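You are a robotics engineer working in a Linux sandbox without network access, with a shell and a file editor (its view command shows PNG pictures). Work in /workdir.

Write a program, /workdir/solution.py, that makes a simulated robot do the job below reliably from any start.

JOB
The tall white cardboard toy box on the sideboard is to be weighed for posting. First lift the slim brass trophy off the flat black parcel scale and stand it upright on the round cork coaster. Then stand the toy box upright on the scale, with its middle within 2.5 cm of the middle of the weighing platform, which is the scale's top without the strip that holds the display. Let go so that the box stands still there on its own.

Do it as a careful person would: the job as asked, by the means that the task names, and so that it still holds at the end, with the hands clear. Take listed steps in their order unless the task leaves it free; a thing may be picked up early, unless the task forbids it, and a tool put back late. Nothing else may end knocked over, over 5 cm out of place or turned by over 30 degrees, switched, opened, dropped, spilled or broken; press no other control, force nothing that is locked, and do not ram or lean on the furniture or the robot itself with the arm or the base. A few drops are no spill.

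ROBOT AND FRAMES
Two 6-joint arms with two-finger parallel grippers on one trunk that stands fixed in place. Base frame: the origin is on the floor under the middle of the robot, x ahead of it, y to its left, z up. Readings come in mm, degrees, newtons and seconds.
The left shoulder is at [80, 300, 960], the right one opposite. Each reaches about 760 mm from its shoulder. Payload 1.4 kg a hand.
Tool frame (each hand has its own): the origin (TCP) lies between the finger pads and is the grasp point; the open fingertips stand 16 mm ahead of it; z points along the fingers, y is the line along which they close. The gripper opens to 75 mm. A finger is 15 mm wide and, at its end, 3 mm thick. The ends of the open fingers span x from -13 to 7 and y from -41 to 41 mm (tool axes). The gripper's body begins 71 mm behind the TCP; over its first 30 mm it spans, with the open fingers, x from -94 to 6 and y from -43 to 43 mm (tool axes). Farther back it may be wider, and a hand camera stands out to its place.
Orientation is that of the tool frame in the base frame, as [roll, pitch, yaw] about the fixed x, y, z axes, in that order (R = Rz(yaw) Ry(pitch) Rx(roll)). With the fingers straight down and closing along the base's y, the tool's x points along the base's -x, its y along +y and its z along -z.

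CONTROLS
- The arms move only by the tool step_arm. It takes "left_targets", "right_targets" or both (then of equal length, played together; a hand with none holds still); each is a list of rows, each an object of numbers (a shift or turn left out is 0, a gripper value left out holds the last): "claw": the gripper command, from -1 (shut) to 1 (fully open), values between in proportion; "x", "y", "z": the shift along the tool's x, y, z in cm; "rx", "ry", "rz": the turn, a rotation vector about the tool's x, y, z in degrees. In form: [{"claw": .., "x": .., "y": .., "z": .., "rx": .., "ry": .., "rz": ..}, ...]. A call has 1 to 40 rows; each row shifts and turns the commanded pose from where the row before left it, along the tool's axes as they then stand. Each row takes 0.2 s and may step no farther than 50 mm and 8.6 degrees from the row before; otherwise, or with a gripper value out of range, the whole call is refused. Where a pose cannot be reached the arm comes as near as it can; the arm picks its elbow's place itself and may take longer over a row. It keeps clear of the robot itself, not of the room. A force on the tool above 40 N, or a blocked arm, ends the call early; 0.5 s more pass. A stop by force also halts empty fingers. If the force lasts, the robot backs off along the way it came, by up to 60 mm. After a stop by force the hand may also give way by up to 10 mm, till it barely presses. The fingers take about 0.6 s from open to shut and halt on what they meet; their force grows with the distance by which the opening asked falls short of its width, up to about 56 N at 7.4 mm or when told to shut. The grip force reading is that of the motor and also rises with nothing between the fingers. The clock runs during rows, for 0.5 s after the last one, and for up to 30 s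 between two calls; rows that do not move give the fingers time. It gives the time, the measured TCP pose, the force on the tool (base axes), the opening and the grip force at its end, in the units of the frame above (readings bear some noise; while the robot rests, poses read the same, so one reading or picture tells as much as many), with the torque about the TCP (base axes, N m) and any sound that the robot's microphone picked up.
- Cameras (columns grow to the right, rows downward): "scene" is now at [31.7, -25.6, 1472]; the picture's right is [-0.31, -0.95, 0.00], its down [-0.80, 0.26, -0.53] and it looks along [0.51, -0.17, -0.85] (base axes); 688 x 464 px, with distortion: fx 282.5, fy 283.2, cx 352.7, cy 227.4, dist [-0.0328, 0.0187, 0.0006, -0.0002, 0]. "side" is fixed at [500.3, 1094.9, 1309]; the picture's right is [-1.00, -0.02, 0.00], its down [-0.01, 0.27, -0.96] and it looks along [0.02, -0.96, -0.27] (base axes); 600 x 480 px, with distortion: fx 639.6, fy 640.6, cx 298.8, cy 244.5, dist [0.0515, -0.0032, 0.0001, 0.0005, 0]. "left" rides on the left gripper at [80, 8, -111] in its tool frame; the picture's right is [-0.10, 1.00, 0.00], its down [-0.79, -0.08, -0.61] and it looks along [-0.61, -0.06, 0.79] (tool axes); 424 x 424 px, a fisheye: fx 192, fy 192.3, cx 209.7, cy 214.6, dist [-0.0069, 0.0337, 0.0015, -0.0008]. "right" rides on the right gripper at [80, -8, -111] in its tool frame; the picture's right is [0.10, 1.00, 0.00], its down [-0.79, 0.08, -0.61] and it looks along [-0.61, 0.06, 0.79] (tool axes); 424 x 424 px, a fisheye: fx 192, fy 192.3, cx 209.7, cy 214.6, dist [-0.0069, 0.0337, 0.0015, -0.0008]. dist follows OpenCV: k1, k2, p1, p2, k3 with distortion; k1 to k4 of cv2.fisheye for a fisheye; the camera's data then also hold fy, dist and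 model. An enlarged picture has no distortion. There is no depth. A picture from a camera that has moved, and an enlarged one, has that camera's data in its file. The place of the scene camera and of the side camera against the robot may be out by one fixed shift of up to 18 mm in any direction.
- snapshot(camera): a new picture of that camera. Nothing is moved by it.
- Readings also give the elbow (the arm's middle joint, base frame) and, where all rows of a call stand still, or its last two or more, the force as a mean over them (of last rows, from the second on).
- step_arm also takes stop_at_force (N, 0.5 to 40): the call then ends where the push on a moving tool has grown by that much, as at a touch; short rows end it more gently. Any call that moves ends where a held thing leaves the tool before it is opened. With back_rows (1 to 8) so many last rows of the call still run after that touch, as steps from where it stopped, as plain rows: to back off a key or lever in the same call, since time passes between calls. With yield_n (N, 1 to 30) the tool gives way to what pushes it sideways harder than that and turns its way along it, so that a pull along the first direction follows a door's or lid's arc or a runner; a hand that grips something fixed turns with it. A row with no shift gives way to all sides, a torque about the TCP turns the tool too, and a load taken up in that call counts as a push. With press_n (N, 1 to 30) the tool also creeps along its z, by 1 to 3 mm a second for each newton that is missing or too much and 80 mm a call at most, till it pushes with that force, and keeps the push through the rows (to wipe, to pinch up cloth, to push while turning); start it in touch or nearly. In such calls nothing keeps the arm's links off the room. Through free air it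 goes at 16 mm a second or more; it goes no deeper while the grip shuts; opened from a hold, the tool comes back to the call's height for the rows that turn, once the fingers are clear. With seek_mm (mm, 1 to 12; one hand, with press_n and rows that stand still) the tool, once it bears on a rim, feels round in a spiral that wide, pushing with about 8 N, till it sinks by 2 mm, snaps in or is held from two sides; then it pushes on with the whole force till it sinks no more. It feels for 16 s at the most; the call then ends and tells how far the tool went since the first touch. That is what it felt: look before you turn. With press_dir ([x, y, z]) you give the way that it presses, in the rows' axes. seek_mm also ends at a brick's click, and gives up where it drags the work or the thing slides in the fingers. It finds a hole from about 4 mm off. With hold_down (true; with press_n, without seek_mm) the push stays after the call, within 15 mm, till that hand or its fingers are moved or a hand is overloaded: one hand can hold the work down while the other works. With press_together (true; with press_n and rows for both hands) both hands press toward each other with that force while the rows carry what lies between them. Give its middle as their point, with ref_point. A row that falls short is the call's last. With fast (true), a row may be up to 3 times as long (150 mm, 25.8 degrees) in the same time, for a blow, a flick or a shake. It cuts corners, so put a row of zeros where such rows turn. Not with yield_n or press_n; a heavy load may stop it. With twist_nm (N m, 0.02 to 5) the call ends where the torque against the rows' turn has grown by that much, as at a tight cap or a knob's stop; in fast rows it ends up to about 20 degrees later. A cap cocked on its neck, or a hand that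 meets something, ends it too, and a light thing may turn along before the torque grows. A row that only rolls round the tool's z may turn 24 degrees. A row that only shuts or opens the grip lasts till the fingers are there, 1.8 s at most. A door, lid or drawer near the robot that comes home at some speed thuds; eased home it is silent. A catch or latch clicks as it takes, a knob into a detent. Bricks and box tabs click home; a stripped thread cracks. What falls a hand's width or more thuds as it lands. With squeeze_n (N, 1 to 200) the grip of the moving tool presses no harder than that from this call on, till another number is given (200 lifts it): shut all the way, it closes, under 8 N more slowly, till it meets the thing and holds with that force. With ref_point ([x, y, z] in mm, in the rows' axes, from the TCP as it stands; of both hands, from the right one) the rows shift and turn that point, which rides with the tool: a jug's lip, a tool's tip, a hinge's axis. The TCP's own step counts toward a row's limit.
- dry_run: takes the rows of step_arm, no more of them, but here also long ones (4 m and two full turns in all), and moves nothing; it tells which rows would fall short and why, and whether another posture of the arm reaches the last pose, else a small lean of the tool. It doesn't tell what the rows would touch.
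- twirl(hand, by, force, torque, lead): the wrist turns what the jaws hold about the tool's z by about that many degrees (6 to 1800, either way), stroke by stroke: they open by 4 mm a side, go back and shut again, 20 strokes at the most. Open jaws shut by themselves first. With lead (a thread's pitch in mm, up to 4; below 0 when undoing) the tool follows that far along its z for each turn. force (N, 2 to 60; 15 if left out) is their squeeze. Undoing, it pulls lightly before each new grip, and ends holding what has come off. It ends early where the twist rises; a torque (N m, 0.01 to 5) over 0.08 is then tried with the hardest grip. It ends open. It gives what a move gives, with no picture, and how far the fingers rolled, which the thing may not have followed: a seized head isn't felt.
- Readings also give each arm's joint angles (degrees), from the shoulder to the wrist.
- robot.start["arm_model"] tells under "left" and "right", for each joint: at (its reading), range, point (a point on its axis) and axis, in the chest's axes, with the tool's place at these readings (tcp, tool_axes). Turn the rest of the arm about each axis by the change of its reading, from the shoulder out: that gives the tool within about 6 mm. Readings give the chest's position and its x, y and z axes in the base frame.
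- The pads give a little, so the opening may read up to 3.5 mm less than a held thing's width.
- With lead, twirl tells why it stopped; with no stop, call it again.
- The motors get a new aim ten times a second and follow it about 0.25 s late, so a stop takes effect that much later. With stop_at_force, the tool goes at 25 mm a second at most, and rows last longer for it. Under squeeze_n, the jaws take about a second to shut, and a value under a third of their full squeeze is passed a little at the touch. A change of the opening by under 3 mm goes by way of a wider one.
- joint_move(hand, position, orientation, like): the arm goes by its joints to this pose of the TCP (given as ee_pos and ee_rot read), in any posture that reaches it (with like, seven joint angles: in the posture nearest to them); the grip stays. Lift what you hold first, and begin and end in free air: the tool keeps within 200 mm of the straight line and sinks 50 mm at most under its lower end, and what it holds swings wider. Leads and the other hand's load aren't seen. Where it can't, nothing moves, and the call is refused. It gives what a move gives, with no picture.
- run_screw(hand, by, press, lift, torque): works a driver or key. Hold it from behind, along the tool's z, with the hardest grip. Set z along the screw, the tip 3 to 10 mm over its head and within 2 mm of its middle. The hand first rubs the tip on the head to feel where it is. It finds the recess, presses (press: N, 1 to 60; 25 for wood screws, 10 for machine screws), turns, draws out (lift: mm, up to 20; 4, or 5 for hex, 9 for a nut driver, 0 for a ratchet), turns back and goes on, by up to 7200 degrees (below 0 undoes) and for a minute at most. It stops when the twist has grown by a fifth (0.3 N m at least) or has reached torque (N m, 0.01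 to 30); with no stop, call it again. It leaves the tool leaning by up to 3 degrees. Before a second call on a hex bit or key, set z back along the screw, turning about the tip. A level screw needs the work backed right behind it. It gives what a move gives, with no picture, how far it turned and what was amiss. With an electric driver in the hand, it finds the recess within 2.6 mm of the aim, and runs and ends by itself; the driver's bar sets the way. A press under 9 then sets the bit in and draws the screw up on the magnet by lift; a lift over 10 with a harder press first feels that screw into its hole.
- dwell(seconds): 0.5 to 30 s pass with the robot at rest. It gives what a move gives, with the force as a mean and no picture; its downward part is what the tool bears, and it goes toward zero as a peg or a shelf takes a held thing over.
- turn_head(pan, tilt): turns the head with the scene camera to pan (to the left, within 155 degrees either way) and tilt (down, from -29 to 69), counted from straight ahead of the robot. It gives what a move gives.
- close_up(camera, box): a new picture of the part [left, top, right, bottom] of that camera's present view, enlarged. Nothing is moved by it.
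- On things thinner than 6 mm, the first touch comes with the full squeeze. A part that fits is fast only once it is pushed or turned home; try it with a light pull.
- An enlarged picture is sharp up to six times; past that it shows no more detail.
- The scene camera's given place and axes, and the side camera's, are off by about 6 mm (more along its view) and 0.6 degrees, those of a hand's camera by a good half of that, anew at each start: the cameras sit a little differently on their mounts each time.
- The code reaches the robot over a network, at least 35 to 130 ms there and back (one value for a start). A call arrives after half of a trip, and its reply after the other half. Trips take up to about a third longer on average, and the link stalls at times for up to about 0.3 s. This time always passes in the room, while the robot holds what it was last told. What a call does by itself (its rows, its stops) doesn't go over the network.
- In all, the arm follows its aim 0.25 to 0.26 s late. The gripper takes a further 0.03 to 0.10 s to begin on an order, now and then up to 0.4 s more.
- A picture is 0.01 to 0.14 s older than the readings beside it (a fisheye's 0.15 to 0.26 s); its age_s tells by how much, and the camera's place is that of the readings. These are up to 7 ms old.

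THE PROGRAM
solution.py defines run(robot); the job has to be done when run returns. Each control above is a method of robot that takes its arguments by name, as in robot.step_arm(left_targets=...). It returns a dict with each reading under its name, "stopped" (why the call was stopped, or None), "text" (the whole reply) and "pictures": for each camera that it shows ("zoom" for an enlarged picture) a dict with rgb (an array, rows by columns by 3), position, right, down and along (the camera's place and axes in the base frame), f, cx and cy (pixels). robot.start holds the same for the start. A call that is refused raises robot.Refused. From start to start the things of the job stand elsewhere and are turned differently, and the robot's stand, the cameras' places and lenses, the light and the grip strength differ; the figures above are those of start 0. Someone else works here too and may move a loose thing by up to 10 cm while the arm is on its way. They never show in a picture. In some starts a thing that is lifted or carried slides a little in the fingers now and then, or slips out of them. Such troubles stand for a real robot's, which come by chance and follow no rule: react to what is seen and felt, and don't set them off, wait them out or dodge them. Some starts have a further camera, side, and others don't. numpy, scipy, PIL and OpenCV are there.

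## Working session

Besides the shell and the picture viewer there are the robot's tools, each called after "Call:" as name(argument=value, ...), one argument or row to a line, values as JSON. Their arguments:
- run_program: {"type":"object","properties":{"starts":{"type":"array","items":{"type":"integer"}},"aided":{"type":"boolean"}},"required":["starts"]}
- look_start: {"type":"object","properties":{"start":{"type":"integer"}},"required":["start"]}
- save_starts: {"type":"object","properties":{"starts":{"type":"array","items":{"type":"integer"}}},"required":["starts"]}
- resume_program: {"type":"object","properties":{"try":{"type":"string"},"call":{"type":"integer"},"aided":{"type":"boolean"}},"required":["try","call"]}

Start 0 reads:
clock: 0.0
left_ee_pos: [396.8, 299.9, 885.1]
left_ee_rot: [179.6, 0.1, 179.5]
left_force: [-0.7, 0.8, -0.3]
left_torque: [0.04, -0.04, 0.03]
left_width: 75.0
left_grip_force: 0.0
left_joint angles: [0.2, 26.7, 0.0, 93.3, 59.9, 90.4, -0.3]
left_elbow: [198.8, 298.6, 1198.5]
right_ee_pos: [393.4, -299.4, 884.5]
right_ee_rot: [-179.6, -0.9, -179.9]
right_force: [0.3, 0.7, -0.5]
right_torque: [-0.02, 0.03, 0.0]
right_width: 75.0
right_grip_force: 0.1
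right_joint angles: [0.3, 26.9, 0.0, 93.4, 60.6, 90.4, 0.1]
right_elbow: [199.1, -298.3, 1195.5]
chest position: [0.0, -0.0, 959.9]
chest axes: [[1.0, 0.0, 0.0], [0.0, 1.0, 0.0], [0.0, 0.0, 1.0]]
head pan, tilt: [-18.2, 57.8]
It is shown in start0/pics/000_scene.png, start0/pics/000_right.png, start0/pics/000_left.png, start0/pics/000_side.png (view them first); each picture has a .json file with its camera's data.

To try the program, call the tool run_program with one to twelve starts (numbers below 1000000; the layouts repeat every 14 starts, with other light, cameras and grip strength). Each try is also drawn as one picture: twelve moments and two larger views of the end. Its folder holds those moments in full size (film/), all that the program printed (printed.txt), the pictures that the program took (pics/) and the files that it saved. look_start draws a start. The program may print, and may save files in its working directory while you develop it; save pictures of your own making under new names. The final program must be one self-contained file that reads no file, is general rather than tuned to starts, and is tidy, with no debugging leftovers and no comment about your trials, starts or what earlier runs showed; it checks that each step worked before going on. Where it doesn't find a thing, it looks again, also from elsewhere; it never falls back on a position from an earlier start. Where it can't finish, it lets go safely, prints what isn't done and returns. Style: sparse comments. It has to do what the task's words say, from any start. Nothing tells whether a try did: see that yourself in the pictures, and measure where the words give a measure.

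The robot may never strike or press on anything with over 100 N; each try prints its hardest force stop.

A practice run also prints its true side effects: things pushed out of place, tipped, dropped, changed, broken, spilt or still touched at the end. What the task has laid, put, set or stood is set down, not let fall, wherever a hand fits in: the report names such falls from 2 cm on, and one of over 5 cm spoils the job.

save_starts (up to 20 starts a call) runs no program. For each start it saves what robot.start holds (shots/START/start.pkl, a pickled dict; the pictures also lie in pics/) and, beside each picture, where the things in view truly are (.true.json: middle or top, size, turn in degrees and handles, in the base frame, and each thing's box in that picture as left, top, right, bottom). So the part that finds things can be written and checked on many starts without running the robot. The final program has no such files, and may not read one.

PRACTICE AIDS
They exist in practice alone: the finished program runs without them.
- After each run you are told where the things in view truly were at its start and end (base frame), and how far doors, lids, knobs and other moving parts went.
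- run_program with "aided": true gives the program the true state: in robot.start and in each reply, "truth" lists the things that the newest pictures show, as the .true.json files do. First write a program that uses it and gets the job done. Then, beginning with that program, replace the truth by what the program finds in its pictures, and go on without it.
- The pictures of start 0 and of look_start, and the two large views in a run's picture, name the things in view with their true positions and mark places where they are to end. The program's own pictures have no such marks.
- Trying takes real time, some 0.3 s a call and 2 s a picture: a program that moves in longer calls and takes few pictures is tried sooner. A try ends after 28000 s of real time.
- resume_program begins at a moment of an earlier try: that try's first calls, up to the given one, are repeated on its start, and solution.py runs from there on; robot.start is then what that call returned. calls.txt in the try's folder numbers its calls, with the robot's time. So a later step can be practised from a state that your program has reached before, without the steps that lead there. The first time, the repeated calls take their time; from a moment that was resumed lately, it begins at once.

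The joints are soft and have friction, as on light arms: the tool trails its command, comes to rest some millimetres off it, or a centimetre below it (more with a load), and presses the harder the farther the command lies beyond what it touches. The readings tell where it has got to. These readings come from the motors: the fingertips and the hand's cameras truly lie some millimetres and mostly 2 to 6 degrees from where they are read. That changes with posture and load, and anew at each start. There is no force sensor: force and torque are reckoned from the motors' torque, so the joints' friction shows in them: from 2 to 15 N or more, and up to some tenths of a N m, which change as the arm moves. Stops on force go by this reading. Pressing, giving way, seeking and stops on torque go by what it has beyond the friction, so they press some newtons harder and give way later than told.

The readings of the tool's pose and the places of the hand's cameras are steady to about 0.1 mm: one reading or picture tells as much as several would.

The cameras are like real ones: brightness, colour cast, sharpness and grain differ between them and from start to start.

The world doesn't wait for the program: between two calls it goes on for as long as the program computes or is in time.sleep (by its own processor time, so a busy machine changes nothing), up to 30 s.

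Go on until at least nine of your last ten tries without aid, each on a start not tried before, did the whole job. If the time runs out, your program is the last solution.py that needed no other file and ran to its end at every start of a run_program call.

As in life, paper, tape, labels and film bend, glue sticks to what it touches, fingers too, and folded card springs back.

```bash
cd /workdir; ls -laR . | head -60; cat start0/pics/*.json; nproc; python3 -V; pip list 2>/dev/null
```

```text
.:
total 16
drwxr-xr-x  4 agent agent 4096 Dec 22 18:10 .
drwxr-xr-x 22 root  root  4096 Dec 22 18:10 ..
drwxr-xr-x  2 agent agent 4096 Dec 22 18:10 pics
drwxr-xr-x  3 agent agent 4096 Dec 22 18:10 start0

./pics:
total 8
drwxr-xr-x 2 agent agent 4096 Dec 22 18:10 .
drwxr-xr-x 4 agent agent 4096 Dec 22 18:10 ..

./start0:
total 12
drwxr-xr-x 3 agent agent 4096 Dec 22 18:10 .
drwxr-xr-x 4 agent agent 4096 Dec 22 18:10 ..
drwxr-xr-x 2 agent agent 4096 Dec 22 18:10 pics

./start0/pics:
total 1228
drwxr-xr-x 2 agent agent   4096 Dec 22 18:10 .
drwxr-xr-x 3 agent agent   4096 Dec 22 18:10 ..
-rw-r--r-- 1 agent agent    273 Jan  1  1970 000_left.json
-rw-r--r-- 1 agent agent 236149 Jan  1  1970 000_left.png
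-rw-r--r-- 1 agent agent    273 Jan  1  1970 000_right.json
-rw-r--r-- 1 agent agent 243634 Jan  1  1970 000_right.png
-rw-r--r-- 1 agent agent    274 Jan  1  1970 000_scene.json
-rw-r--r-- 1 agent agent 393200 Jan  1  1970 000_scene.png
-rw-r--r-- 1 agent agent    275 Jan  1  1970 000_side.json
-rw-r--r-- 1 agent agent 353078 Jan  1  1970 000_side.png
{"position": [316.3, 307.7, 996.1], "right": [0.1066, 0.9943, 0.0067], "down": [0.7847, -0.0883, 0.6136], "along": [0.6107, -0.0602, -0.7896], "f": 192.0, "cx": 209.7, "cy": 214.6, "fy": 192.3, "dist": [-0.0069, 0.0337, 0.0015, -0.0008], "model": "fisheye", "age_s": 0.243}{"position": [315.0, -306.4, 996.6], "right": [-0.0995, 0.995, -0.0049], "down": [0.7952, 0.0825, 0.6006], "along": [0.5981, 0.0559, -0.7995], "f": 192.0, "cx": 209.7, "cy": 214.6, "fy": 192.3, "dist": [-0.0069, 0.0337, 0.0015, -0.0008], "model": "fisheye", "age_s": 0.206}{"position": [31.7, -25.6, 1472.0], "right": [-0.3128, -0.9498, 0.0], "down": [-0.8038, 0.2647, -0.5327], "along": [0.506, -0.1666, -0.8463], "f": 282.5, "cx": 352.7, "cy": 227.4, "fy": 283.2, "dist": [-0.0328, 0.0187, 0.0006, -0.0002, 0], "model": "radial", "age_s": 0.091}{"position": [500.3, 1094.9, 1309.0], "right": [-0.9997, -0.0231, 0.0], "down": [-0.0062, 0.2657, -0.964], "along": [0.0223, -0.9638, -0.2658], "f": 639.6, "cx": 298.8, "cy": 244.5, "fy": 640.6, "dist": [0.0515, -0.0032, 0.0001, 0.0005, 0], "model": "radial", "age_s": 0.097}2
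Python 3.13.15
```

View /workdir/start0/pics/000_scene.png

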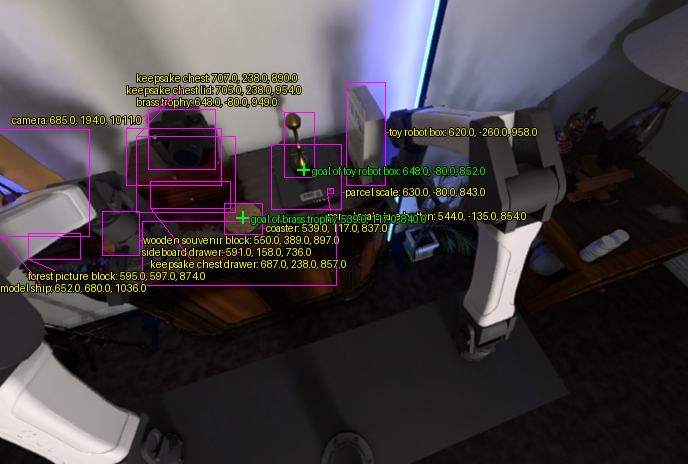

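View /workdir/start0/pics/000_right.png

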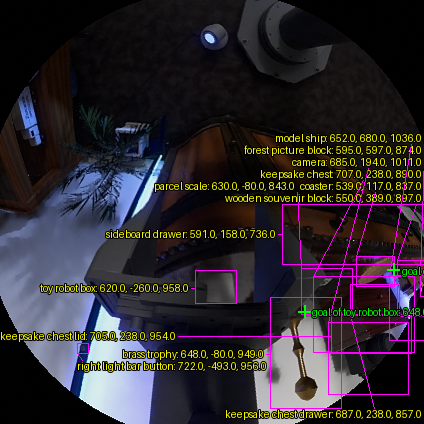

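View /workdir/start0/pics/000_left.png

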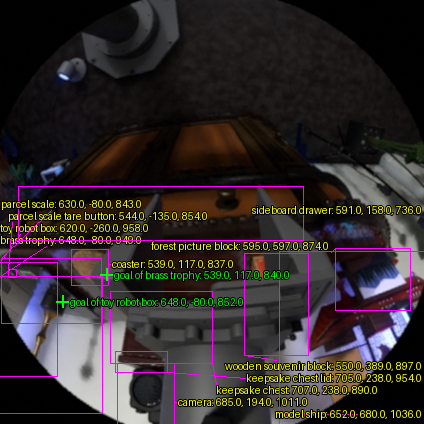

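View /workdir/start0/pics/000_side.png

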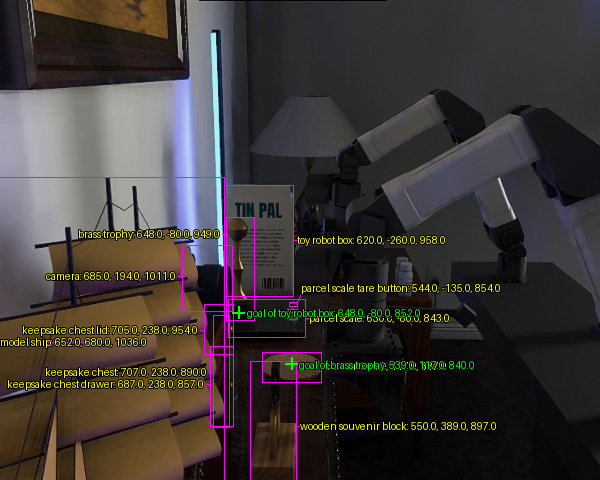

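Call:
save_starts(
  starts=[0,1,2,3,4,5,6,7,8,9,10,11,12,13,14,15,16,17,18,19],
)

```text
shots/0: start.pkl, pics/000_scene.true.json, pics/000_right.true.json, pics/000_left.true.json, pics/000_side.true.json
shots/1: start.pkl, pics/000_scene.true.json, pics/000_right.true.json, pics/000_left.true.json, pics/000_side.true.json
shots/2: start.pkl, pics/000_scene.true.json, pics/000_right.true.json, pics/000_left.true.json, pics/000_side.true.json
shots/3: start.pkl, pics/000_scene.true.json, pics/000_right.true.json, pics/000_left.true.json, pics/000_side.true.json
shots/4: start.pkl, pics/000_scene.true.json, pics/000_right.true.json, pics/000_left.true.json, pics/000_side.true.json
shots/5: start.pkl, pics/000_scene.true.json, pics/000_right.true.json, pics/000_left.true.json, pics/000_side.true.json
shots/6: start.pkl, pics/000_scene.true.json, pics/000_right.true.json, pics/000_left.true.json, pics/000_side.true.json
shots/7: start.pkl, pics/000_scene.true.json, pics/000_right.true.json, pics/000_left.true.json, pics/000_side.true.json
shots/8: start.pkl, pics/000_scene.true.json, pics/000_right.true.json, pics/000_left.true.json, pics/000_side.true.json
shots/9: start.pkl, pics/000_scene.true.json, pics/000_right.true.json, pics/000_left.true.json, pics/000_side.true.json
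shots/10: start.pkl, pics/000_scene.true.json, pics/000_right.true.json, pics/000_left.true.json, pics/000_side.true.json
shots/11: start.pkl, pics/000_scene.true.json, pics/000_right.true.json, pics/000_left.true.json, pics/000_side.true.json
shots/12: start.pkl, pics/000_scene.true.json, pics/000_right.true.json, pics/000_left.true.json, pics/000_side.true.json
shots/13: start.pkl, pics/000_scene.true.json, pics/000_right.true.json, pics/000_left.true.json, pics/000_side.true.json
shots/14: start.pkl, pics/000_scene.true.json, pics/000_right.true.json, pics/000_left.true.json, pics/000_side.true.json
shots/15: start.pkl, pics/000_scene.true.json, pics/000_right.true.json, pics/000_left.true.json, pics/000_side.true.json
shots/16: start.pkl, pics/000_scene.true.json, pics/000_right.true.json, pics/000_left.true.json, pics/000_side.true.json
shots/17: start.pkl, pics/000_scene.true.json, pics/000_right.true.json, pics/000_left.true.json, pics/000_side.true.json
shots/18: start.pkl, pics/000_scene.true.json, pics/000_right.true.json, pics/000_left.true.json, pics/000_side.true.json
shots/19: start.pkl, pics/000_scene.true.json, pics/000_right.true.json, pics/000_left.true.json, pics/000_side.true.json
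```

```bash
cd /workdir; ls shots/0 shots/0/pics; cat shots/0/pics/000_scene.true.json; python3 -c "
import pickle,pprint
s=pickle.load(open('shots/0/start.pkl','rb'))
for k,v in s.items():
    if k=='pictures':
        for c,p in v.items(): print(c,{a:(b if a!='rgb' else b.shape) for a,b in p.items()})
    else: print(k,repr(v))
"; python3 -c "
import numpy,scipy,cv2,PIL;print(numpy.__version__,scipy.__version__,cv2.__version__,PIL.__version__)"; python3 -c "import torch"; python3 -c "import sklearn"; python3 -c "import matplotlib"; free -g; which gcc g++ cc
```

```text
shots/0:
pics
start.pkl

shots/0/pics:
000_left.json
000_left.png
000_left.true.json
000_right.json
000_right.png
000_right.true.json
000_scene.json
000_scene.png
000_scene.true.json
000_side.json
000_side.png
000_side.true.json
{"time_s": 0.0, "things": [{"name": "brass trophy", "centre": [648.0, -80.0, 949.0], "size": [60.0, 60.0, 194.0], "yaw": -90.0, "tilt": 0, "foot_top_z": [852.0, 1046.0], "box": [284, 112, 314, 177]}, {"name": "coaster", "top": [539.0, 117.0, 840.0], "size": [80.0, 80.0], "yaw": 113.0}, {"name": "toy robot box", "centre": [620.0, -260.0, 958.0], "size": [142.0, 52.0, 246.0], "yaw": 0.0, "tilt": 0, "foot_top_z": [835.0, 1081.0], "box": [346, 82, 385, 185]}, {"name": "parcel scale pan", "top": [648.0, -80.0, 852.0], "size": [146.0, 140.0], "yaw": -90.0}, {"name": "wooden souvenir block", "centre": [550.0, 389.0, 897.0], "size": [118.0, 50.0, 125.0], "yaw": -90.0, "tilt": 0, "foot_top_z": [834.0, 959.0], "box": [102, 211, 139, 255]}, {"name": "parcel scale tare button", "centre": [544.0, -135.0, 854.0], "handles": [[544.0, -135.0, 855.0]], "moves": "slides", "axis": [0.0, 0.0, -1.0], "now": -0.0, "shut_open": [0.0, 2.0], "box": [327, 188, 333, 193]}, {"name": "coaster", "centre": [539.0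, 117.0, 837.0], "size": [100.0, 100.0, 6.0], "yaw": 113.0, "tilt": 0, "foot_top_z": [834.0, 840.0], "box": [224, 203, 262, 234]}, {"name": "sideboard drawer", "centre": [591.0, 158.0, 736.0], "handles": [[473.0, 326.0, 752.0], [473.0, -10.0, 752.0]], "moves": "slides", "axis": [-1.0, 0.0, 0.0], "now": 0.0, "shut_open": [0.0, 195.0], "box": [142, 221, 336, 285]}, {"name": "keepsake chest drawer", "centre": [687.0, 238.0, 857.0], "handles": [[625.0, 238.0, 865.0]], "moves": "slides", "axis": [-1.0, 0.0, 0.0], "now": 0.0, "shut_open": [0.0, 90.0], "box": [150, 181, 230, 208]}, {"name": "keepsake chest lid", "centre": [705.0, 238.0, 954.0], "handles": [[622.0, 238.0, 954.0]], "moves": "turns", "axis": [0.0, 1.0, 0.0], "pivot": [775.0, 238.0, 946.0], "now": -0.0, "shut_open": [0.0, 92.0], "box": [126, 128, 221, 185]}, {"name": "keepsake chest", "centre": [707.0, 238.0, 890.0], "size": [220.0, 135.0, 111.0], "yaw": -90.0, "tilt": 0, "foot_top_z": [834.0, 945.0], "box": [136, 136, 235, 212]}, {"name": "parcel scale", "centre": [630.0, -80.0, 843.0], "size": [170.0, 220.0, 18.0], "yaw": -90.0, "tilt": 0, "foot_top_z": [834.0, 852.0], "box": [271, 144, 341, 209]}, {"name": "camera", "centre": [685.0, 194.0, 1011.0], "size": [128.0, 113.0, 100.0], "yaw": -90.0, "tilt": 0, "foot_top_z": [961.0, 1061.0], "box": [148, 109, 215, 169]}, {"name": "forest picture block", "centre": [595.0, 597.0, 874.0], "size": [116.0, 20.0, 79.0], "yaw": -90.0, "tilt": 0, "foot_top_z": [834.0, 913.0], "box": [28, 233, 80, 259]}, {"name": "right light bar button", "centre": [722.0, -493.0, 956.0], "moves": "slides", "axis": [1.0, 0.0, 0.0], "now": -0.0, "shut_open": [0.0, 3.0]}, {"name": "model ship", "centre": [652.0, 680.0, 1036.0], "size": [465.0, 143.0, 403.0], "yaw": -90.0, "tilt": 0, "foot_top_z":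 [834.0, 1238.0], "box": [-10, 129, 89, 236]}]}stopped None
text 'clock: 0.0\nleft_ee_pos: [396.8, 299.9, 885.1]\nleft_ee_rot: [179.6, 0.1, 179.5]\nleft_force: [-0.7, 0.8, -0.3]\nleft_torque: [0.04, -0.04, 0.03]\nleft_width: 75.0\nleft_grip_force: 0.0\nleft_joint angles: [0.2, 26.7, 0.0, 93.3, 59.9, 90.4, -0.3]\nleft_elbow: [198.8, 298.6, 1198.5]\nright_ee_pos: [393.4, -299.4, 884.5]\nright_ee_rot: [-179.6, -0.9, -179.9]\nright_force: [0.3, 0.7, -0.5]\nright_torque: [-0.02, 0.03, 0.0]\nright_width: 75.0\nright_grip_force: 0.1\nright_joint angles: [0.3, 26.9, 0.0, 93.4, 60.6, 90.4, 0.1]\nright_elbow: [199.1, -298.3, 1195.5]\nchest position: [0.0, -0.0, 959.9]\nchest axes: [[1.0, 0.0, 0.0], [0.0, 1.0, 0.0], [0.0, 0.0, 1.0]]\nhead pan, tilt: [-18.2, 57.8]'
clock 0.0
left_ee_pos [396.8, 299.9, 885.1]
left_ee_rot [179.6, 0.1, 179.5]
left_force [-0.7, 0.8, -0.3]
left_torque [0.04, -0.04, 0.03]
left_width 75.0
left_grip_force 0.0
left_joint angles [0.2, 26.7, 0.0, 93.3, 59.9, 90.4, -0.3]
left_elbow [198.8, 298.6, 1198.5]
right_ee_pos [393.4, -299.4, 884.5]
right_ee_rot [-179.6, -0.9, -179.9]
right_force [0.3, 0.7, -0.5]
right_torque [-0.02, 0.03, 0.0]
right_width 75.0
right_grip_force 0.1
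right_joint angles [0.3, 26.9, 0.0, 93.4, 60.6, 90.4, 0.1]
right_elbow [199.1, -298.3, 1195.5]
chest position [0.0, -0.0, 959.9]
chest axes [[1.0, 0.0, 0.0], [0.0, 1.0, 0.0], [0.0, 0.0, 1.0]]
head pan, tilt [-18.2, 57.8]
scene {'position': array([  31.7,  -25.6, 1472. ]), 'right': array([-0.3128, -0.9498,  0.    ]), 'down': array([-0.8038,  0.2647, -0.5327]), 'along': array([ 0.506 , -0.1666, -0.8463]), 'f': 282.5, 'cx': 352.7, 'cy': 227.4, 'fy': 283.2, 'dist': array([-0.0328,  0.0187,  0.0006, -0.0002,  0.    ]), 'model': 'radial', 'age_s': 0.091, 'rgb': (464, 688, 3)}
right {'position': array([ 315. , -306.4,  996.6]), 'right': array([-0.0995,  0.995 , -0.0049]), 'down': array([0.7952, 0.0825, 0.6006]), 'along': array([ 0.5981,  0.0559, -0.7995]), 'f': 192.0, 'cx': 209.7, 'cy': 214.6, 'fy': 192.3, 'dist': array([-0.0069,  0.0337,  0.0015, -0.0008]), 'model': 'fisheye', 'age_s': 0.206, 'rgb': (424, 424, 3)}
left {'position': array([316.3, 307.7, 996.1]), 'right': array([0.1066, 0.9943, 0.0067]), 'down': array([ 0.7847, -0.0883,  0.6136]), 'along': array([ 0.6107, -0.0602, -0.7896]), 'f': 192.0, 'cx': 209.7, 'cy': 214.6, 'fy': 192.3, 'dist': array([-0.0069,  0.0337,  0.0015, -0.0008]), 'model': 'fisheye', 'age_s': 0.243, 'rgb': (424, 424, 3)}
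side {'position': array([ 500.3, 1094.9, 1309. ]), 'right': array([-0.9997, -0.0231,  0.    ]), 'down': array([-0.0062,  0.2657, -0.964 ]), 'along': array([ 0.0223, -0.9638, -0.2658]), 'f': 639.6, 'cx': 298.8, 'cy': 244.5, 'fy': 640.6, 'dist': array([ 0.0515, -0.0032,  0.0001,  0.0005,  0.    ]), 'model': 'radial', 'age_s': 0.097, 'rgb': (480, 600, 3)}
arm_model {'left': {'at': [0.23, 26.67, 0.0, 93.34, 59.93, 90.35, -0.26], 'range': [[-148.0, 173.0], [-88.0, 118.0], [0.0, 0.0], [2.0, 175.0], [-88.0, 88.0], [2.0, 178.0], [-118.0, 118.0]], 'point': [[60.0, 300.0, -40.9], [80.0, 299.9, 0.0], [80.0, 299.9, 0.0], [198.5, 299.4, 235.9], [440.6, 298.4, 165.3], [480.2, 298.3, 91.4], [440.8, 298.7, 56.0]], 'axis': [[0.0, 0.0, -1.0], [0.004, 1.0, 0.0], [0.0, 0.0, 0.0], [0.004, 1.0, 0.0], [0.004, 1.0, 0.0], [1.0, -0.004, 0.001], [-0.001, -0.0061, 1.0]], 'slides': [False, False, False, False, False, False, False], 'tcp': [396.9, 299.9, -75.0], 'tool_axes': [[-1.0, 0.0085, -0.001], [0.0085, 0.9999, 0.0061], [0.001, 0.0061, -1.0]]}, 'right': {'at': [0.27, 26.87, 0.0, 93.37, 60.64, 90.39, 0.15], 'range': [[-148.0, 173.0], [-88.0, 118.0], [0.0, 0.0], [2.0, 175.0], [-88.0, 88.0], [2.0, 178.0], [-118.0, 118.0]], 'point': [[60.0, -300.0, -40.9], [80.0, -299.9, 0.0], [80.0, -299.9, 0.0], [199.3, -299.3, 235.5], [441.2, -298.2, 164.0], [479.5, -298.0, 89.4], [439.5, -298.4, 54.7]], 'axis': [[0.0, 0.0, 1.0], [-0.0048, 1.0, 0.0], [0.0, 0.0, 0.0], [-0.0048, 1.0, 0.0], [-0.0048, 1.0, 0.0], [-0.9999, -0.0048, 0.0153], [-0.0153, -0.0069, -0.9999]], 'slides': [False, False, False, False, False, False, False], 'tcp': [393.5, -299.4, -75.6], 'tool_axes': [[-0.9999, -0.0022, 0.0153], [-0.0023, 1.0, -0.0068], [-0.0153, -0.0069, -0.9999]]}}
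2.3.5 1.16.1 4.12.0 12.3.0
               total        used        free      shared  buff/cache   available
Mem:               3           0           3           0           0           3
Swap:              0           0           0Traceback (most recent call last):
  File "<string>", line 1, in <module>
    import torch
ModuleNotFoundError: No module named 'torch'
Traceback (most recent call last):
  File "<string>", line 1, in <module>
    import sklearn
ModuleNotFoundError: No module named 'sklearn'
Traceback (most recent call last):
  File "<string>", line 1, in <module>
    import matplotlib
ModuleNotFoundError: No module named 'matplotlib'
which: no gcc in (/usr/local/sbin:/usr/local/bin:/usr/sbin:/usr/bin:/sbin:/bin)
which: no g++ in (/usr/local/sbin:/usr/local/bin:/usr/sbin:/usr/bin:/sbin:/bin)
which: no cc in (/usr/local/sbin:/usr/local/bin:/usr/sbin:/usr/bin:/sbin:/bin)
```

```bash
cd /workdir; mkdir -p dev; cat > dev/summ.py <<'E'
import pickle,json,glob,sys
import numpy as np
for i in sorted(int(p.split('/')[1]) for p in glob.glob('shots/*')):
    s=pickle.load(open(f'shots/{i}/start.pkl','rb'))
    T={}
    for f in glob.glob(f'shots/{i}/pics/*.true.json'):
        for t in json.load(open(f))['things']:
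            T[(t['name'],'top' in t)]=t
    print(i,list(s['pictures']),s['head pan, tilt'],s['chest position'],s['left_ee_pos'],s['right_ee_pos'],s['pictures']['scene']['position'],s['pictures']['scene']['f'],s['pictures']['scene']['rgb'].shape)
    for k in [('brass trophy',0),('coaster',0),('toy robot box',0),('parcel scale',0),('parcel scale pan',1)]:
        t=T.get(k)
        if t: print('    ',k[0],t.get('centre',t.get('top')),t['size'],t['yaw'])
        else: print('    ',k,'MISSING')
    print('     others:',[(k[0],[int(a) for a in t['centre']]) for k,t in T.items() if 'size' in t and k[0] not in('brass trophy','coaster','toy robot box','parcel scale','parcel scale pan')])
E
python3 dev/summ.py
```

```text
0 ['scene', 'right', 'left', 'side'] [-18.2, 57.8] [0.0, -0.0, 959.9] [396.8, 299.9, 885.1] [393.4, -299.4, 884.5] [  31.7  -25.6 1472. ] 282.5 (464, 688, 3)
     brass trophy [648.0, -80.0, 949.0] [60.0, 60.0, 194.0] -90.0
     coaster [539.0, 117.0, 837.0] [100.0, 100.0, 6.0] 113.0
     toy robot box [620.0, -260.0, 958.0] [142.0, 52.0, 246.0] 0.0
     parcel scale [630.0, -80.0, 843.0] [170.0, 220.0, 18.0] -90.0
     parcel scale pan [648.0, -80.0, 852.0] [146.0, 140.0] -90.0
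     others: [('wooden souvenir block', [550, 389, 897]), ('keepsake chest', [707, 238, 890]), ('camera', [685, 194, 1011]), ('forest picture block', [595, 597, 874]), ('model ship', [652, 680, 1036])]
1 ['scene', 'right', 'left', 'side'] [-12.0, 50.0] [-0.1, 0.2, 960.1] [396.8, 303.4, 885.8] [306.9, -301.5, 884.5] [  44.4  -19.2 1483.9] 322.6 (464, 688, 3)
     brass trophy [598.0, -80.0, 949.0] [60.0, 60.0, 194.0] -90.0
     coaster [472.0, 136.0, 837.0] [100.0, 100.0, 6.0] -16.0
     toy robot box [570.0, -260.0, 958.0] [142.0, 52.0, 246.0] 0.0
     parcel scale [580.0, -80.0, 843.0] [170.0, 220.0, 18.0] -90.0
     parcel scale pan [598.0, -80.0, 852.0] [146.0, 140.0] -90.0
     others: [('wooden souvenir block', [500, 389, 897]), ('keepsake chest', [657, 238, 890]), ('camera', [635, 194, 1011]), ('forest picture block', [545, 597, 874]), ('model ship', [602, 680, 1036])]
2 ['scene', 'right', 'left', 'side'] [-12.7, 51.7] [0.0, -0.0, 960.2] [393.6, 297.2, 888.0] [302.8, -299.9, 884.5] [  42.   -19.9 1481.2] 273.8 (464, 688, 3)
     brass trophy [598.0, -80.0, 949.0] [60.0, 60.0, 194.0] -90.0
     coaster [505.0, 138.0, 837.0] [100.0, 100.0, 6.0] 95.0
     toy robot box [570.0, -260.0, 958.0] [142.0, 52.0, 246.0] 0.0
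     parcel scale [580.0, -80.0, 843.0] [170.0, 220.0, 18.0] -90.0
     parcel scale pan [598.0, -80.0, 852.0] [146.0, 140.0] -90.0
     others: [('wooden souvenir block', [500, 389, 897]), ('keepsake chest', [657, 238, 890]), ('camera', [635, 194, 1011]), ('forest picture block', [545, 597, 874]), ('model ship', [602, 680, 1036])]
3 ['scene', 'right', 'left', 'side'] [-21.9, 44.7] [0.1, -0.0, 960.1] [400.9, 298.8, 888.7] [306.4, -298.0, 884.5] [  45.4  -36.8 1492.7] 285.0 (464, 688, 3)
     brass trophy [598.0, -130.0, 949.0] [60.0, 60.0, 194.0] -90.0
     coaster [477.0, 70.0, 837.0] [100.0, 100.0, 6.0] -71.0
     toy robot box [570.0, -310.0, 958.0] [142.0, 52.0, 246.0] 0.0
     parcel scale [580.0, -130.0, 843.0] [170.0, 220.0, 18.0] -90.0
     parcel scale pan [598.0, -130.0, 852.0] [146.0, 140.0] -90.0
     others: [('wooden souvenir block', [500, 339, 897]), ('keepsake chest', [657, 188, 890]), ('forest picture block', [545, 547, 874]), ('camera', [635, 144, 1011]), ('model ship', [602, 630, 1036])]
4 ['scene', 'right', 'left', 'side'] [-8.0, 50.8] [-0.1, -0.1, 960.1] [396.9, 299.2, 884.9] [306.5, -298.7, 884.3] [  44.5  -12.7 1482.6] 332.4 (464, 688, 3)
     brass trophy [598.0, -130.0, 949.0] [60.0, 60.0, 194.0] -90.0
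     coaster [493.0, 61.0, 837.0] [100.0, 100.0, 6.0] -109.0
     toy robot box [570.0, -310.0, 958.0] [142.0, 52.0, 246.0] 0.0
     parcel scale [580.0, -130.0, 843.0] [170.0, 220.0, 18.0] -90.0
     parcel scale pan [598.0, -130.0, 852.0] [146.0, 140.0] -90.0
     others: [('wooden souvenir block', [500, 339, 897]), ('keepsake chest', [657, 188, 890]), ('forest picture block', [545, 547, 874]), ('camera', [635, 144, 1011]), ('model ship', [602, 630, 1036])]
5 ['scene', 'right', 'left', 'side'] [-3.9, 42.0] [-0.1, 0.1, 959.9] [397.3, 299.6, 885.3] [307.1, -298.2, 884.7] [  55.1   -6.9 1497.4] 288.0 (464, 688, 3)
     brass trophy [598.0, -80.0, 949.0] [60.0, 60.0, 194.0] -90.0
     coaster [503.0, 131.0, 837.0] [100.0, 100.0, 6.0] 165.0
     toy robot box [570.0, -260.0, 958.0] [142.0, 52.0, 246.0] 0.0
     parcel scale [580.0, -80.0, 843.0] [170.0, 220.0, 18.0] -90.0
     parcel scale pan [598.0, -80.0, 852.0] [146.0, 140.0] -90.0
     others: [('wooden souvenir block', [500, 389, 897]), ('keepsake chest', [657, 238, 890]), ('camera', [635, 194, 1011]), ('forest picture block', [545, 597, 874]), ('model ship', [602, 680, 1036])]
6 ['scene', 'right', 'left', 'side'] [-17.7, 54.7] [0.1, -0.1, 960.1] [399.3, 301.1, 885.9] [396.8, -301.0, 884.6] [  36.1  -26.3 1476.6] 346.3 (464, 688, 3)
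     brass trophy [648.0, -130.0, 949.0] [60.0, 60.0, 194.0] -90.0
     coaster [539.0, 171.0, 837.0] [100.0, 100.0, 6.0] -6.0
     toy robot box [620.0, -310.0, 958.0] [142.0, 52.0, 246.0] 0.0
     parcel scale [630.0, -130.0, 843.0] [170.0, 220.0, 18.0] -90.0
     parcel scale pan [648.0, -130.0, 852.0] [146.0, 140.0] -90.0
     others: [('wooden souvenir block', [550, 339, 897]), ('forest picture block', [595, 547, 874]), ('keepsake chest', [707, 188, 890]), ('camera', [685, 144, 1011]), ('model ship', [652, 630, 1036])]
7 ['scene', 'right', 'left', 'side'] [-7.2, 48.6] [0.1, -0.1, 960.0] [397.2, 302.6, 886.8] [302.9, -300.2, 884.9] [  47.4  -11.8 1486.2] 272.1 (464, 688, 3)
     brass trophy [598.0, -130.0, 949.0] [60.0, 60.0, 194.0] -90.0
     coaster [503.0, 157.0, 837.0] [100.0, 100.0, 6.0] -160.0
     toy robot box [570.0, -310.0, 958.0] [142.0, 52.0, 246.0] 0.0
     parcel scale [580.0, -130.0, 843.0] [170.0, 220.0, 18.0] -90.0
     parcel scale pan [598.0, -130.0, 852.0] [146.0, 140.0] -90.0
     others: [('wooden souvenir block', [500, 339, 897]), ('forest picture block', [545, 547, 874]), ('keepsake chest', [657, 188, 890]), ('camera', [635, 144, 1011]), ('model ship', [602, 630, 1036])]
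8 ['scene', 'right', 'left', 'side'] [-12.1, 53.3] [-0.1, 0.0, 960.1] [397.7, 301.2, 885.8] [305.7, -297.9, 884.4] [  40.2  -18.4 1478.7] 278.8 (464, 688, 3)
     brass trophy [598.0, -80.0, 949.0] [60.0, 60.0, 194.0] -90.0
     coaster [512.0, 200.0, 837.0] [100.0, 100.0, 6.0] 8.0
     toy robot box [570.0, -260.0, 958.0] [142.0, 52.0, 246.0] 0.0
     parcel scale [580.0, -80.0, 843.0] [170.0, 220.0, 18.0] -90.0
     parcel scale pan [598.0, -80.0, 852.0] [146.0, 140.0] -90.0
     others: [('wooden souvenir block', [500, 389, 897]), ('keepsake chest', [657, 238, 890]), ('camera', [635, 194, 1011]), ('forest picture block', [545, 597, 874]), ('model ship', [602, 680, 1036])]
9 ['scene', 'right', 'left', 'side'] [-17.9, 55.8] [-0.2, 0.1, 960.1] [398.3, 299.0, 885.3] [307.0, -300.1, 884.3] [  34.5  -26.1 1474.9] 286.5 (464, 688, 3)
     brass trophy [598.0, -80.0, 949.0] [60.0, 60.0, 194.0] -90.0
     coaster [487.0, 187.0, 837.0] [100.0, 100.0, 6.0] -50.0
     toy robot box [570.0, -260.0, 958.0] [142.0, 52.0, 246.0] 0.0
     parcel scale [580.0, -80.0, 843.0] [170.0, 220.0, 18.0] -90.0
     parcel scale pan [598.0, -80.0, 852.0] [146.0, 140.0] -90.0
     others: [('wooden souvenir block', [500, 389, 897]), ('keepsake chest', [657, 238, 890]), ('camera', [635, 194, 1011]), ('forest picture block', [545, 597, 874]), ('model ship', [602, 680, 1036])]
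10 ['scene', 'right', 'left', 'side'] [-9.6, 51.9] [-0.1, -0.1, 959.9] [398.0, 300.1, 884.9] [306.9, -299.8, 884.5] [  42.7  -14.9 1480.8] 369.5 (464, 688, 3)
     brass trophy [598.0, -130.0, 949.0] [60.0, 60.0, 194.0] -90.0
     coaster [471.0, 134.0, 837.0] [100.0, 100.0, 6.0] -82.0
     toy robot box [570.0, -310.0, 958.0] [142.0, 52.0, 246.0] 0.0
     parcel scale [580.0, -130.0, 843.0] [170.0, 220.0, 18.0] -90.0
     parcel scale pan [598.0, -130.0, 852.0] [146.0, 140.0] -90.0
     others: [('wooden souvenir block', [500, 339, 897]), ('keepsake chest', [657, 188, 890]), ('forest picture block', [545, 547, 874]), ('camera', [635, 144, 1011]), ('model ship', [602, 630, 1036])]
11 ['scene', 'right', 'left', 'side'] [-8.3, 53.1] [-0.0, 0.2, 960.1] [398.1, 301.0, 885.7] [306.7, -300.1, 884.5] [  41.4  -12.8 1479. ] 362.6 (464, 688, 3)
     brass trophy [598.0, -130.0, 949.0] [60.0, 60.0, 194.0] -90.0
     coaster [461.0, 176.0, 837.0] [100.0, 100.0, 6.0] -84.0
     toy robot box [570.0, -310.0, 958.0] [142.0, 52.0, 246.0] 0.0
     parcel scale [580.0, -130.0, 843.0] [170.0, 220.0, 18.0] -90.0
     parcel scale pan [598.0, -130.0, 852.0] [146.0, 140.0] -90.0
     others: [('wooden souvenir block', [500, 339, 897]), ('forest picture block', [545, 547, 874]), ('keepsake chest', [657, 188, 890]), ('camera', [635, 144, 1011]), ('model ship', [602, 630, 1036])]
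12 ['scene', 'right', 'left', 'side'] [1.1, 39.6] [0.2, 0.0, 960.1] [396.6, 298.2, 884.5] [305.8, -299.9, 884.1] [  57.6    2.  1501.7] 312.1 (464, 688, 3)
     brass trophy [598.0, -80.0, 949.0] [60.0, 60.0, 194.0] -90.0
     coaster [476.0, 162.0, 837.0] [100.0, 100.0, 6.0] -109.0
     toy robot box [570.0, -260.0, 958.0] [142.0, 52.0, 246.0] 0.0
     parcel scale [580.0, -80.0, 843.0] [170.0, 220.0, 18.0] -90.0
     parcel scale pan [598.0, -80.0, 852.0] [146.0, 140.0] -90.0
     others: [('wooden souvenir block', [500, 389, 897]), ('keepsake chest', [657, 238, 890]), ('camera', [635, 194, 1011]), ('forest picture block', [545, 597, 874]), ('model ship', [602, 680, 1036])]
13 ['scene', 'right', 'left', 'side'] [-11.7, 44.5] [0.1, -0.0, 960.0] [397.8, 301.7, 882.6] [305.0, -300.5, 883.8] [  50.7  -20.1 1493. ] 356.2 (464, 688, 3)
     brass trophy [598.0, -130.0, 949.0] [60.0, 60.0, 194.0] -90.0
     coaster [489.0, 116.0, 837.0] [100.0, 100.0, 6.0] 68.0
     toy robot box [570.0, -310.0, 958.0] [142.0, 52.0, 246.0] 0.0
     parcel scale [580.0, -130.0, 843.0] [170.0, 220.0, 18.0] -90.0
     parcel scale pan [598.0, -130.0, 852.0] [146.0, 140.0] -90.0
     others: [('wooden souvenir block', [500, 339, 897]), ('forest picture block', [545, 547, 874]), ('keepsake chest', [657, 188, 890]), ('camera', [635, 144, 1011]), ('model ship', [602, 630, 1036])]
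14 ['scene', 'right', 'left', 'side'] [3.3, 50.2] [-0.0, -0.2, 960.0] [396.9, 300.0, 884.0] [394.6, -299.7, 884.2] [  45.9    5.4 1483.5] 273.5 (464, 688, 3)
     brass trophy [648.0, -80.0, 949.0] [60.0, 60.0, 194.0] -90.0
     coaster [539.0, 117.0, 837.0] [100.0, 100.0, 6.0] 113.0
     toy robot box [620.0, -260.0, 958.0] [142.0, 52.0, 246.0] 0.0
     parcel scale [630.0, -80.0, 843.0] [170.0, 220.0, 18.0] -90.0
     parcel scale pan [648.0, -80.0, 852.0] [146.0, 140.0] -90.0
     others: [('wooden souvenir block', [550, 389, 897]), ('keepsake chest', [707, 238, 890]), ('camera', [685, 194, 1011]), ('forest picture block', [595, 597, 874]), ('model ship', [652, 680, 1036])]
15 ['scene', 'right', 'left', 'side'] [-11.7, 55.3] [-0.1, -0.1, 960.1] [396.0, 302.1, 884.7] [306.6, -300.6, 884.2] [  37.5  -17.3 1475.5] 321.7 (464, 688, 3)
     brass trophy [598.0, -80.0, 949.0] [60.0, 60.0, 194.0] -90.0
     coaster [472.0, 136.0, 837.0] [100.0, 100.0, 6.0] -16.0
     toy robot box [570.0, -260.0, 958.0] [142.0, 52.0, 246.0] 0.0
     parcel scale [580.0, -80.0, 843.0] [170.0, 220.0, 18.0] -90.0
     parcel scale pan [598.0, -80.0, 852.0] [146.0, 140.0] -90.0
     others: [('wooden souvenir block', [500, 389, 897]), ('keepsake chest', [657, 238, 890]), ('camera', [635, 194, 1011]), ('forest picture block', [545, 597, 874]), ('model ship', [602, 680, 1036])]
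16 ['scene', 'right', 'left', 'side'] [-7.5, 46.1] [0.1, 0.1, 960.1] [393.2, 298.6, 888.7] [302.8, -300.2, 884.3] [  50.1  -12.7 1490.2] 344.9 (464, 688, 3)
     brass trophy [598.0, -80.0, 949.0] [60.0, 60.0, 194.0] -90.0
     coaster [505.0, 138.0, 837.0] [100.0, 100.0, 6.0] 95.0
     toy robot box [570.0, -260.0, 958.0] [142.0, 52.0, 246.0] 0.0
     parcel scale [580.0, -80.0, 843.0] [170.0, 220.0, 18.0] -90.0
     parcel scale pan [598.0, -80.0, 852.0] [146.0, 140.0] -90.0
     others: [('wooden souvenir block', [500, 389, 897]), ('keepsake chest', [657, 238, 890]), ('camera', [635, 194, 1011]), ('forest picture block', [545, 597, 874]), ('model ship', [602, 680, 1036])]
17 ['scene', 'right', 'left', 'side'] [-25.9, 44.8] [0.0, 0.1, 960.0] [401.6, 299.6, 888.8] [305.8, -300.3, 884.2] [  42.6  -43.  1492.5] 375.3 (464, 688, 3)
     brass trophy [598.0, -130.0, 949.0] [60.0, 60.0, 194.0] -90.0
     coaster [477.0, 70.0, 837.0] [100.0, 100.0, 6.0] -71.0
     toy robot box [570.0, -310.0, 958.0] [142.0, 52.0, 246.0] 0.0
     parcel scale [580.0, -130.0, 843.0] [170.0, 220.0, 18.0] -90.0
     parcel scale pan [598.0, -130.0, 852.0] [146.0, 140.0] -90.0
     others: [('wooden souvenir block', [501, 339, 897]), ('keepsake chest', [657, 188, 890]), ('forest picture block', [545, 547, 874]), ('camera', [635, 144, 1011]), ('model ship', [602, 630, 1036])]
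18 ['scene', 'right', 'left', 'side'] [-6.9, 38.7] [-0.1, 0.0, 960.0] [397.0, 299.3, 885.0] [306.6, -298.6, 884.5] [  57.7  -12.6 1503.3] 276.6 (464, 688, 3)
     brass trophy [598.0, -130.0, 949.0] [60.0, 60.0, 194.0] -90.0
     coaster [493.0, 61.0, 837.0] [100.0, 100.0, 6.0] -109.0
     toy robot box [570.0, -310.0, 958.0] [142.0, 52.0, 246.0] 0.0
     parcel scale [580.0, -130.0, 843.0] [170.0, 220.0, 18.0] -90.0
     parcel scale pan [598.0, -130.0, 852.0] [146.0, 140.0] -90.0
     others: [('wooden souvenir block', [500, 339, 897]), ('keepsake chest', [657, 188, 890]), ('forest picture block', [545, 547, 874]), ('camera', [635, 144, 1011]), ('model ship', [602, 630, 1036])]
19 ['scene', 'right', 'left', 'side'] [-19.5, 51.1] [-0.1, -0.1, 960.1] [397.3, 300.7, 885.9] [306.7, -300.0, 884.7] [  39.9  -30.3 1482.2] 295.6 (464, 688, 3)
     brass trophy [598.0, -80.0, 949.0] [60.0, 60.0, 194.0] -90.0
     coaster [503.0, 131.0, 837.0] [100.0, 100.0, 6.0] 165.0
     toy robot box [570.0, -260.0, 958.0] [142.0, 52.0, 246.0] 0.0
     parcel scale [580.0, -80.0, 843.0] [170.0, 220.0, 18.0] -90.0
     parcel scale pan [598.0, -80.0, 852.0] [146.0, 140.0] -90.0
     others: [('wooden souvenir block', [500, 389, 897]), ('keepsake chest', [657, 238, 890]), ('camera', [635, 194, 1011]), ('forest picture block', [545, 597, 874]), ('model ship', [602, 680, 1036])]
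```

```bash
cd /workdir; cat > dev/mont.py <<'E'
import pickle,sys,cv2,numpy as np
ids=[int(a) for a in sys.argv[2:]]
ims=[]
for i in ids:
    s=pickle.load(open(f'shots/{i}/start.pkl','rb'))
    im=s['pictures']['scene']['rgb'][:,:,::-1].copy()
    im=cv2.resize(im,(688,464))
    cv2.putText(im,str(i),(10,30),0,1,(0,255,255),2)
    ims.append(im)
while len(ims)%2: ims.append(ims[0]*0)
cv2.imwrite(sys.argv[1],np.vstack([np.hstack(ims[k:k+2]) for k in range(0,len(ims),2)]))
E
python3 dev/mont.py dev/m1.png 0 1 2 3 4 5; python3 dev/mont.py dev/m2.png 6 7 8 9 10 11; python3 dev/mont.py dev/m3.png 12 13 14 15 16 17
```

```text
(no output)
```

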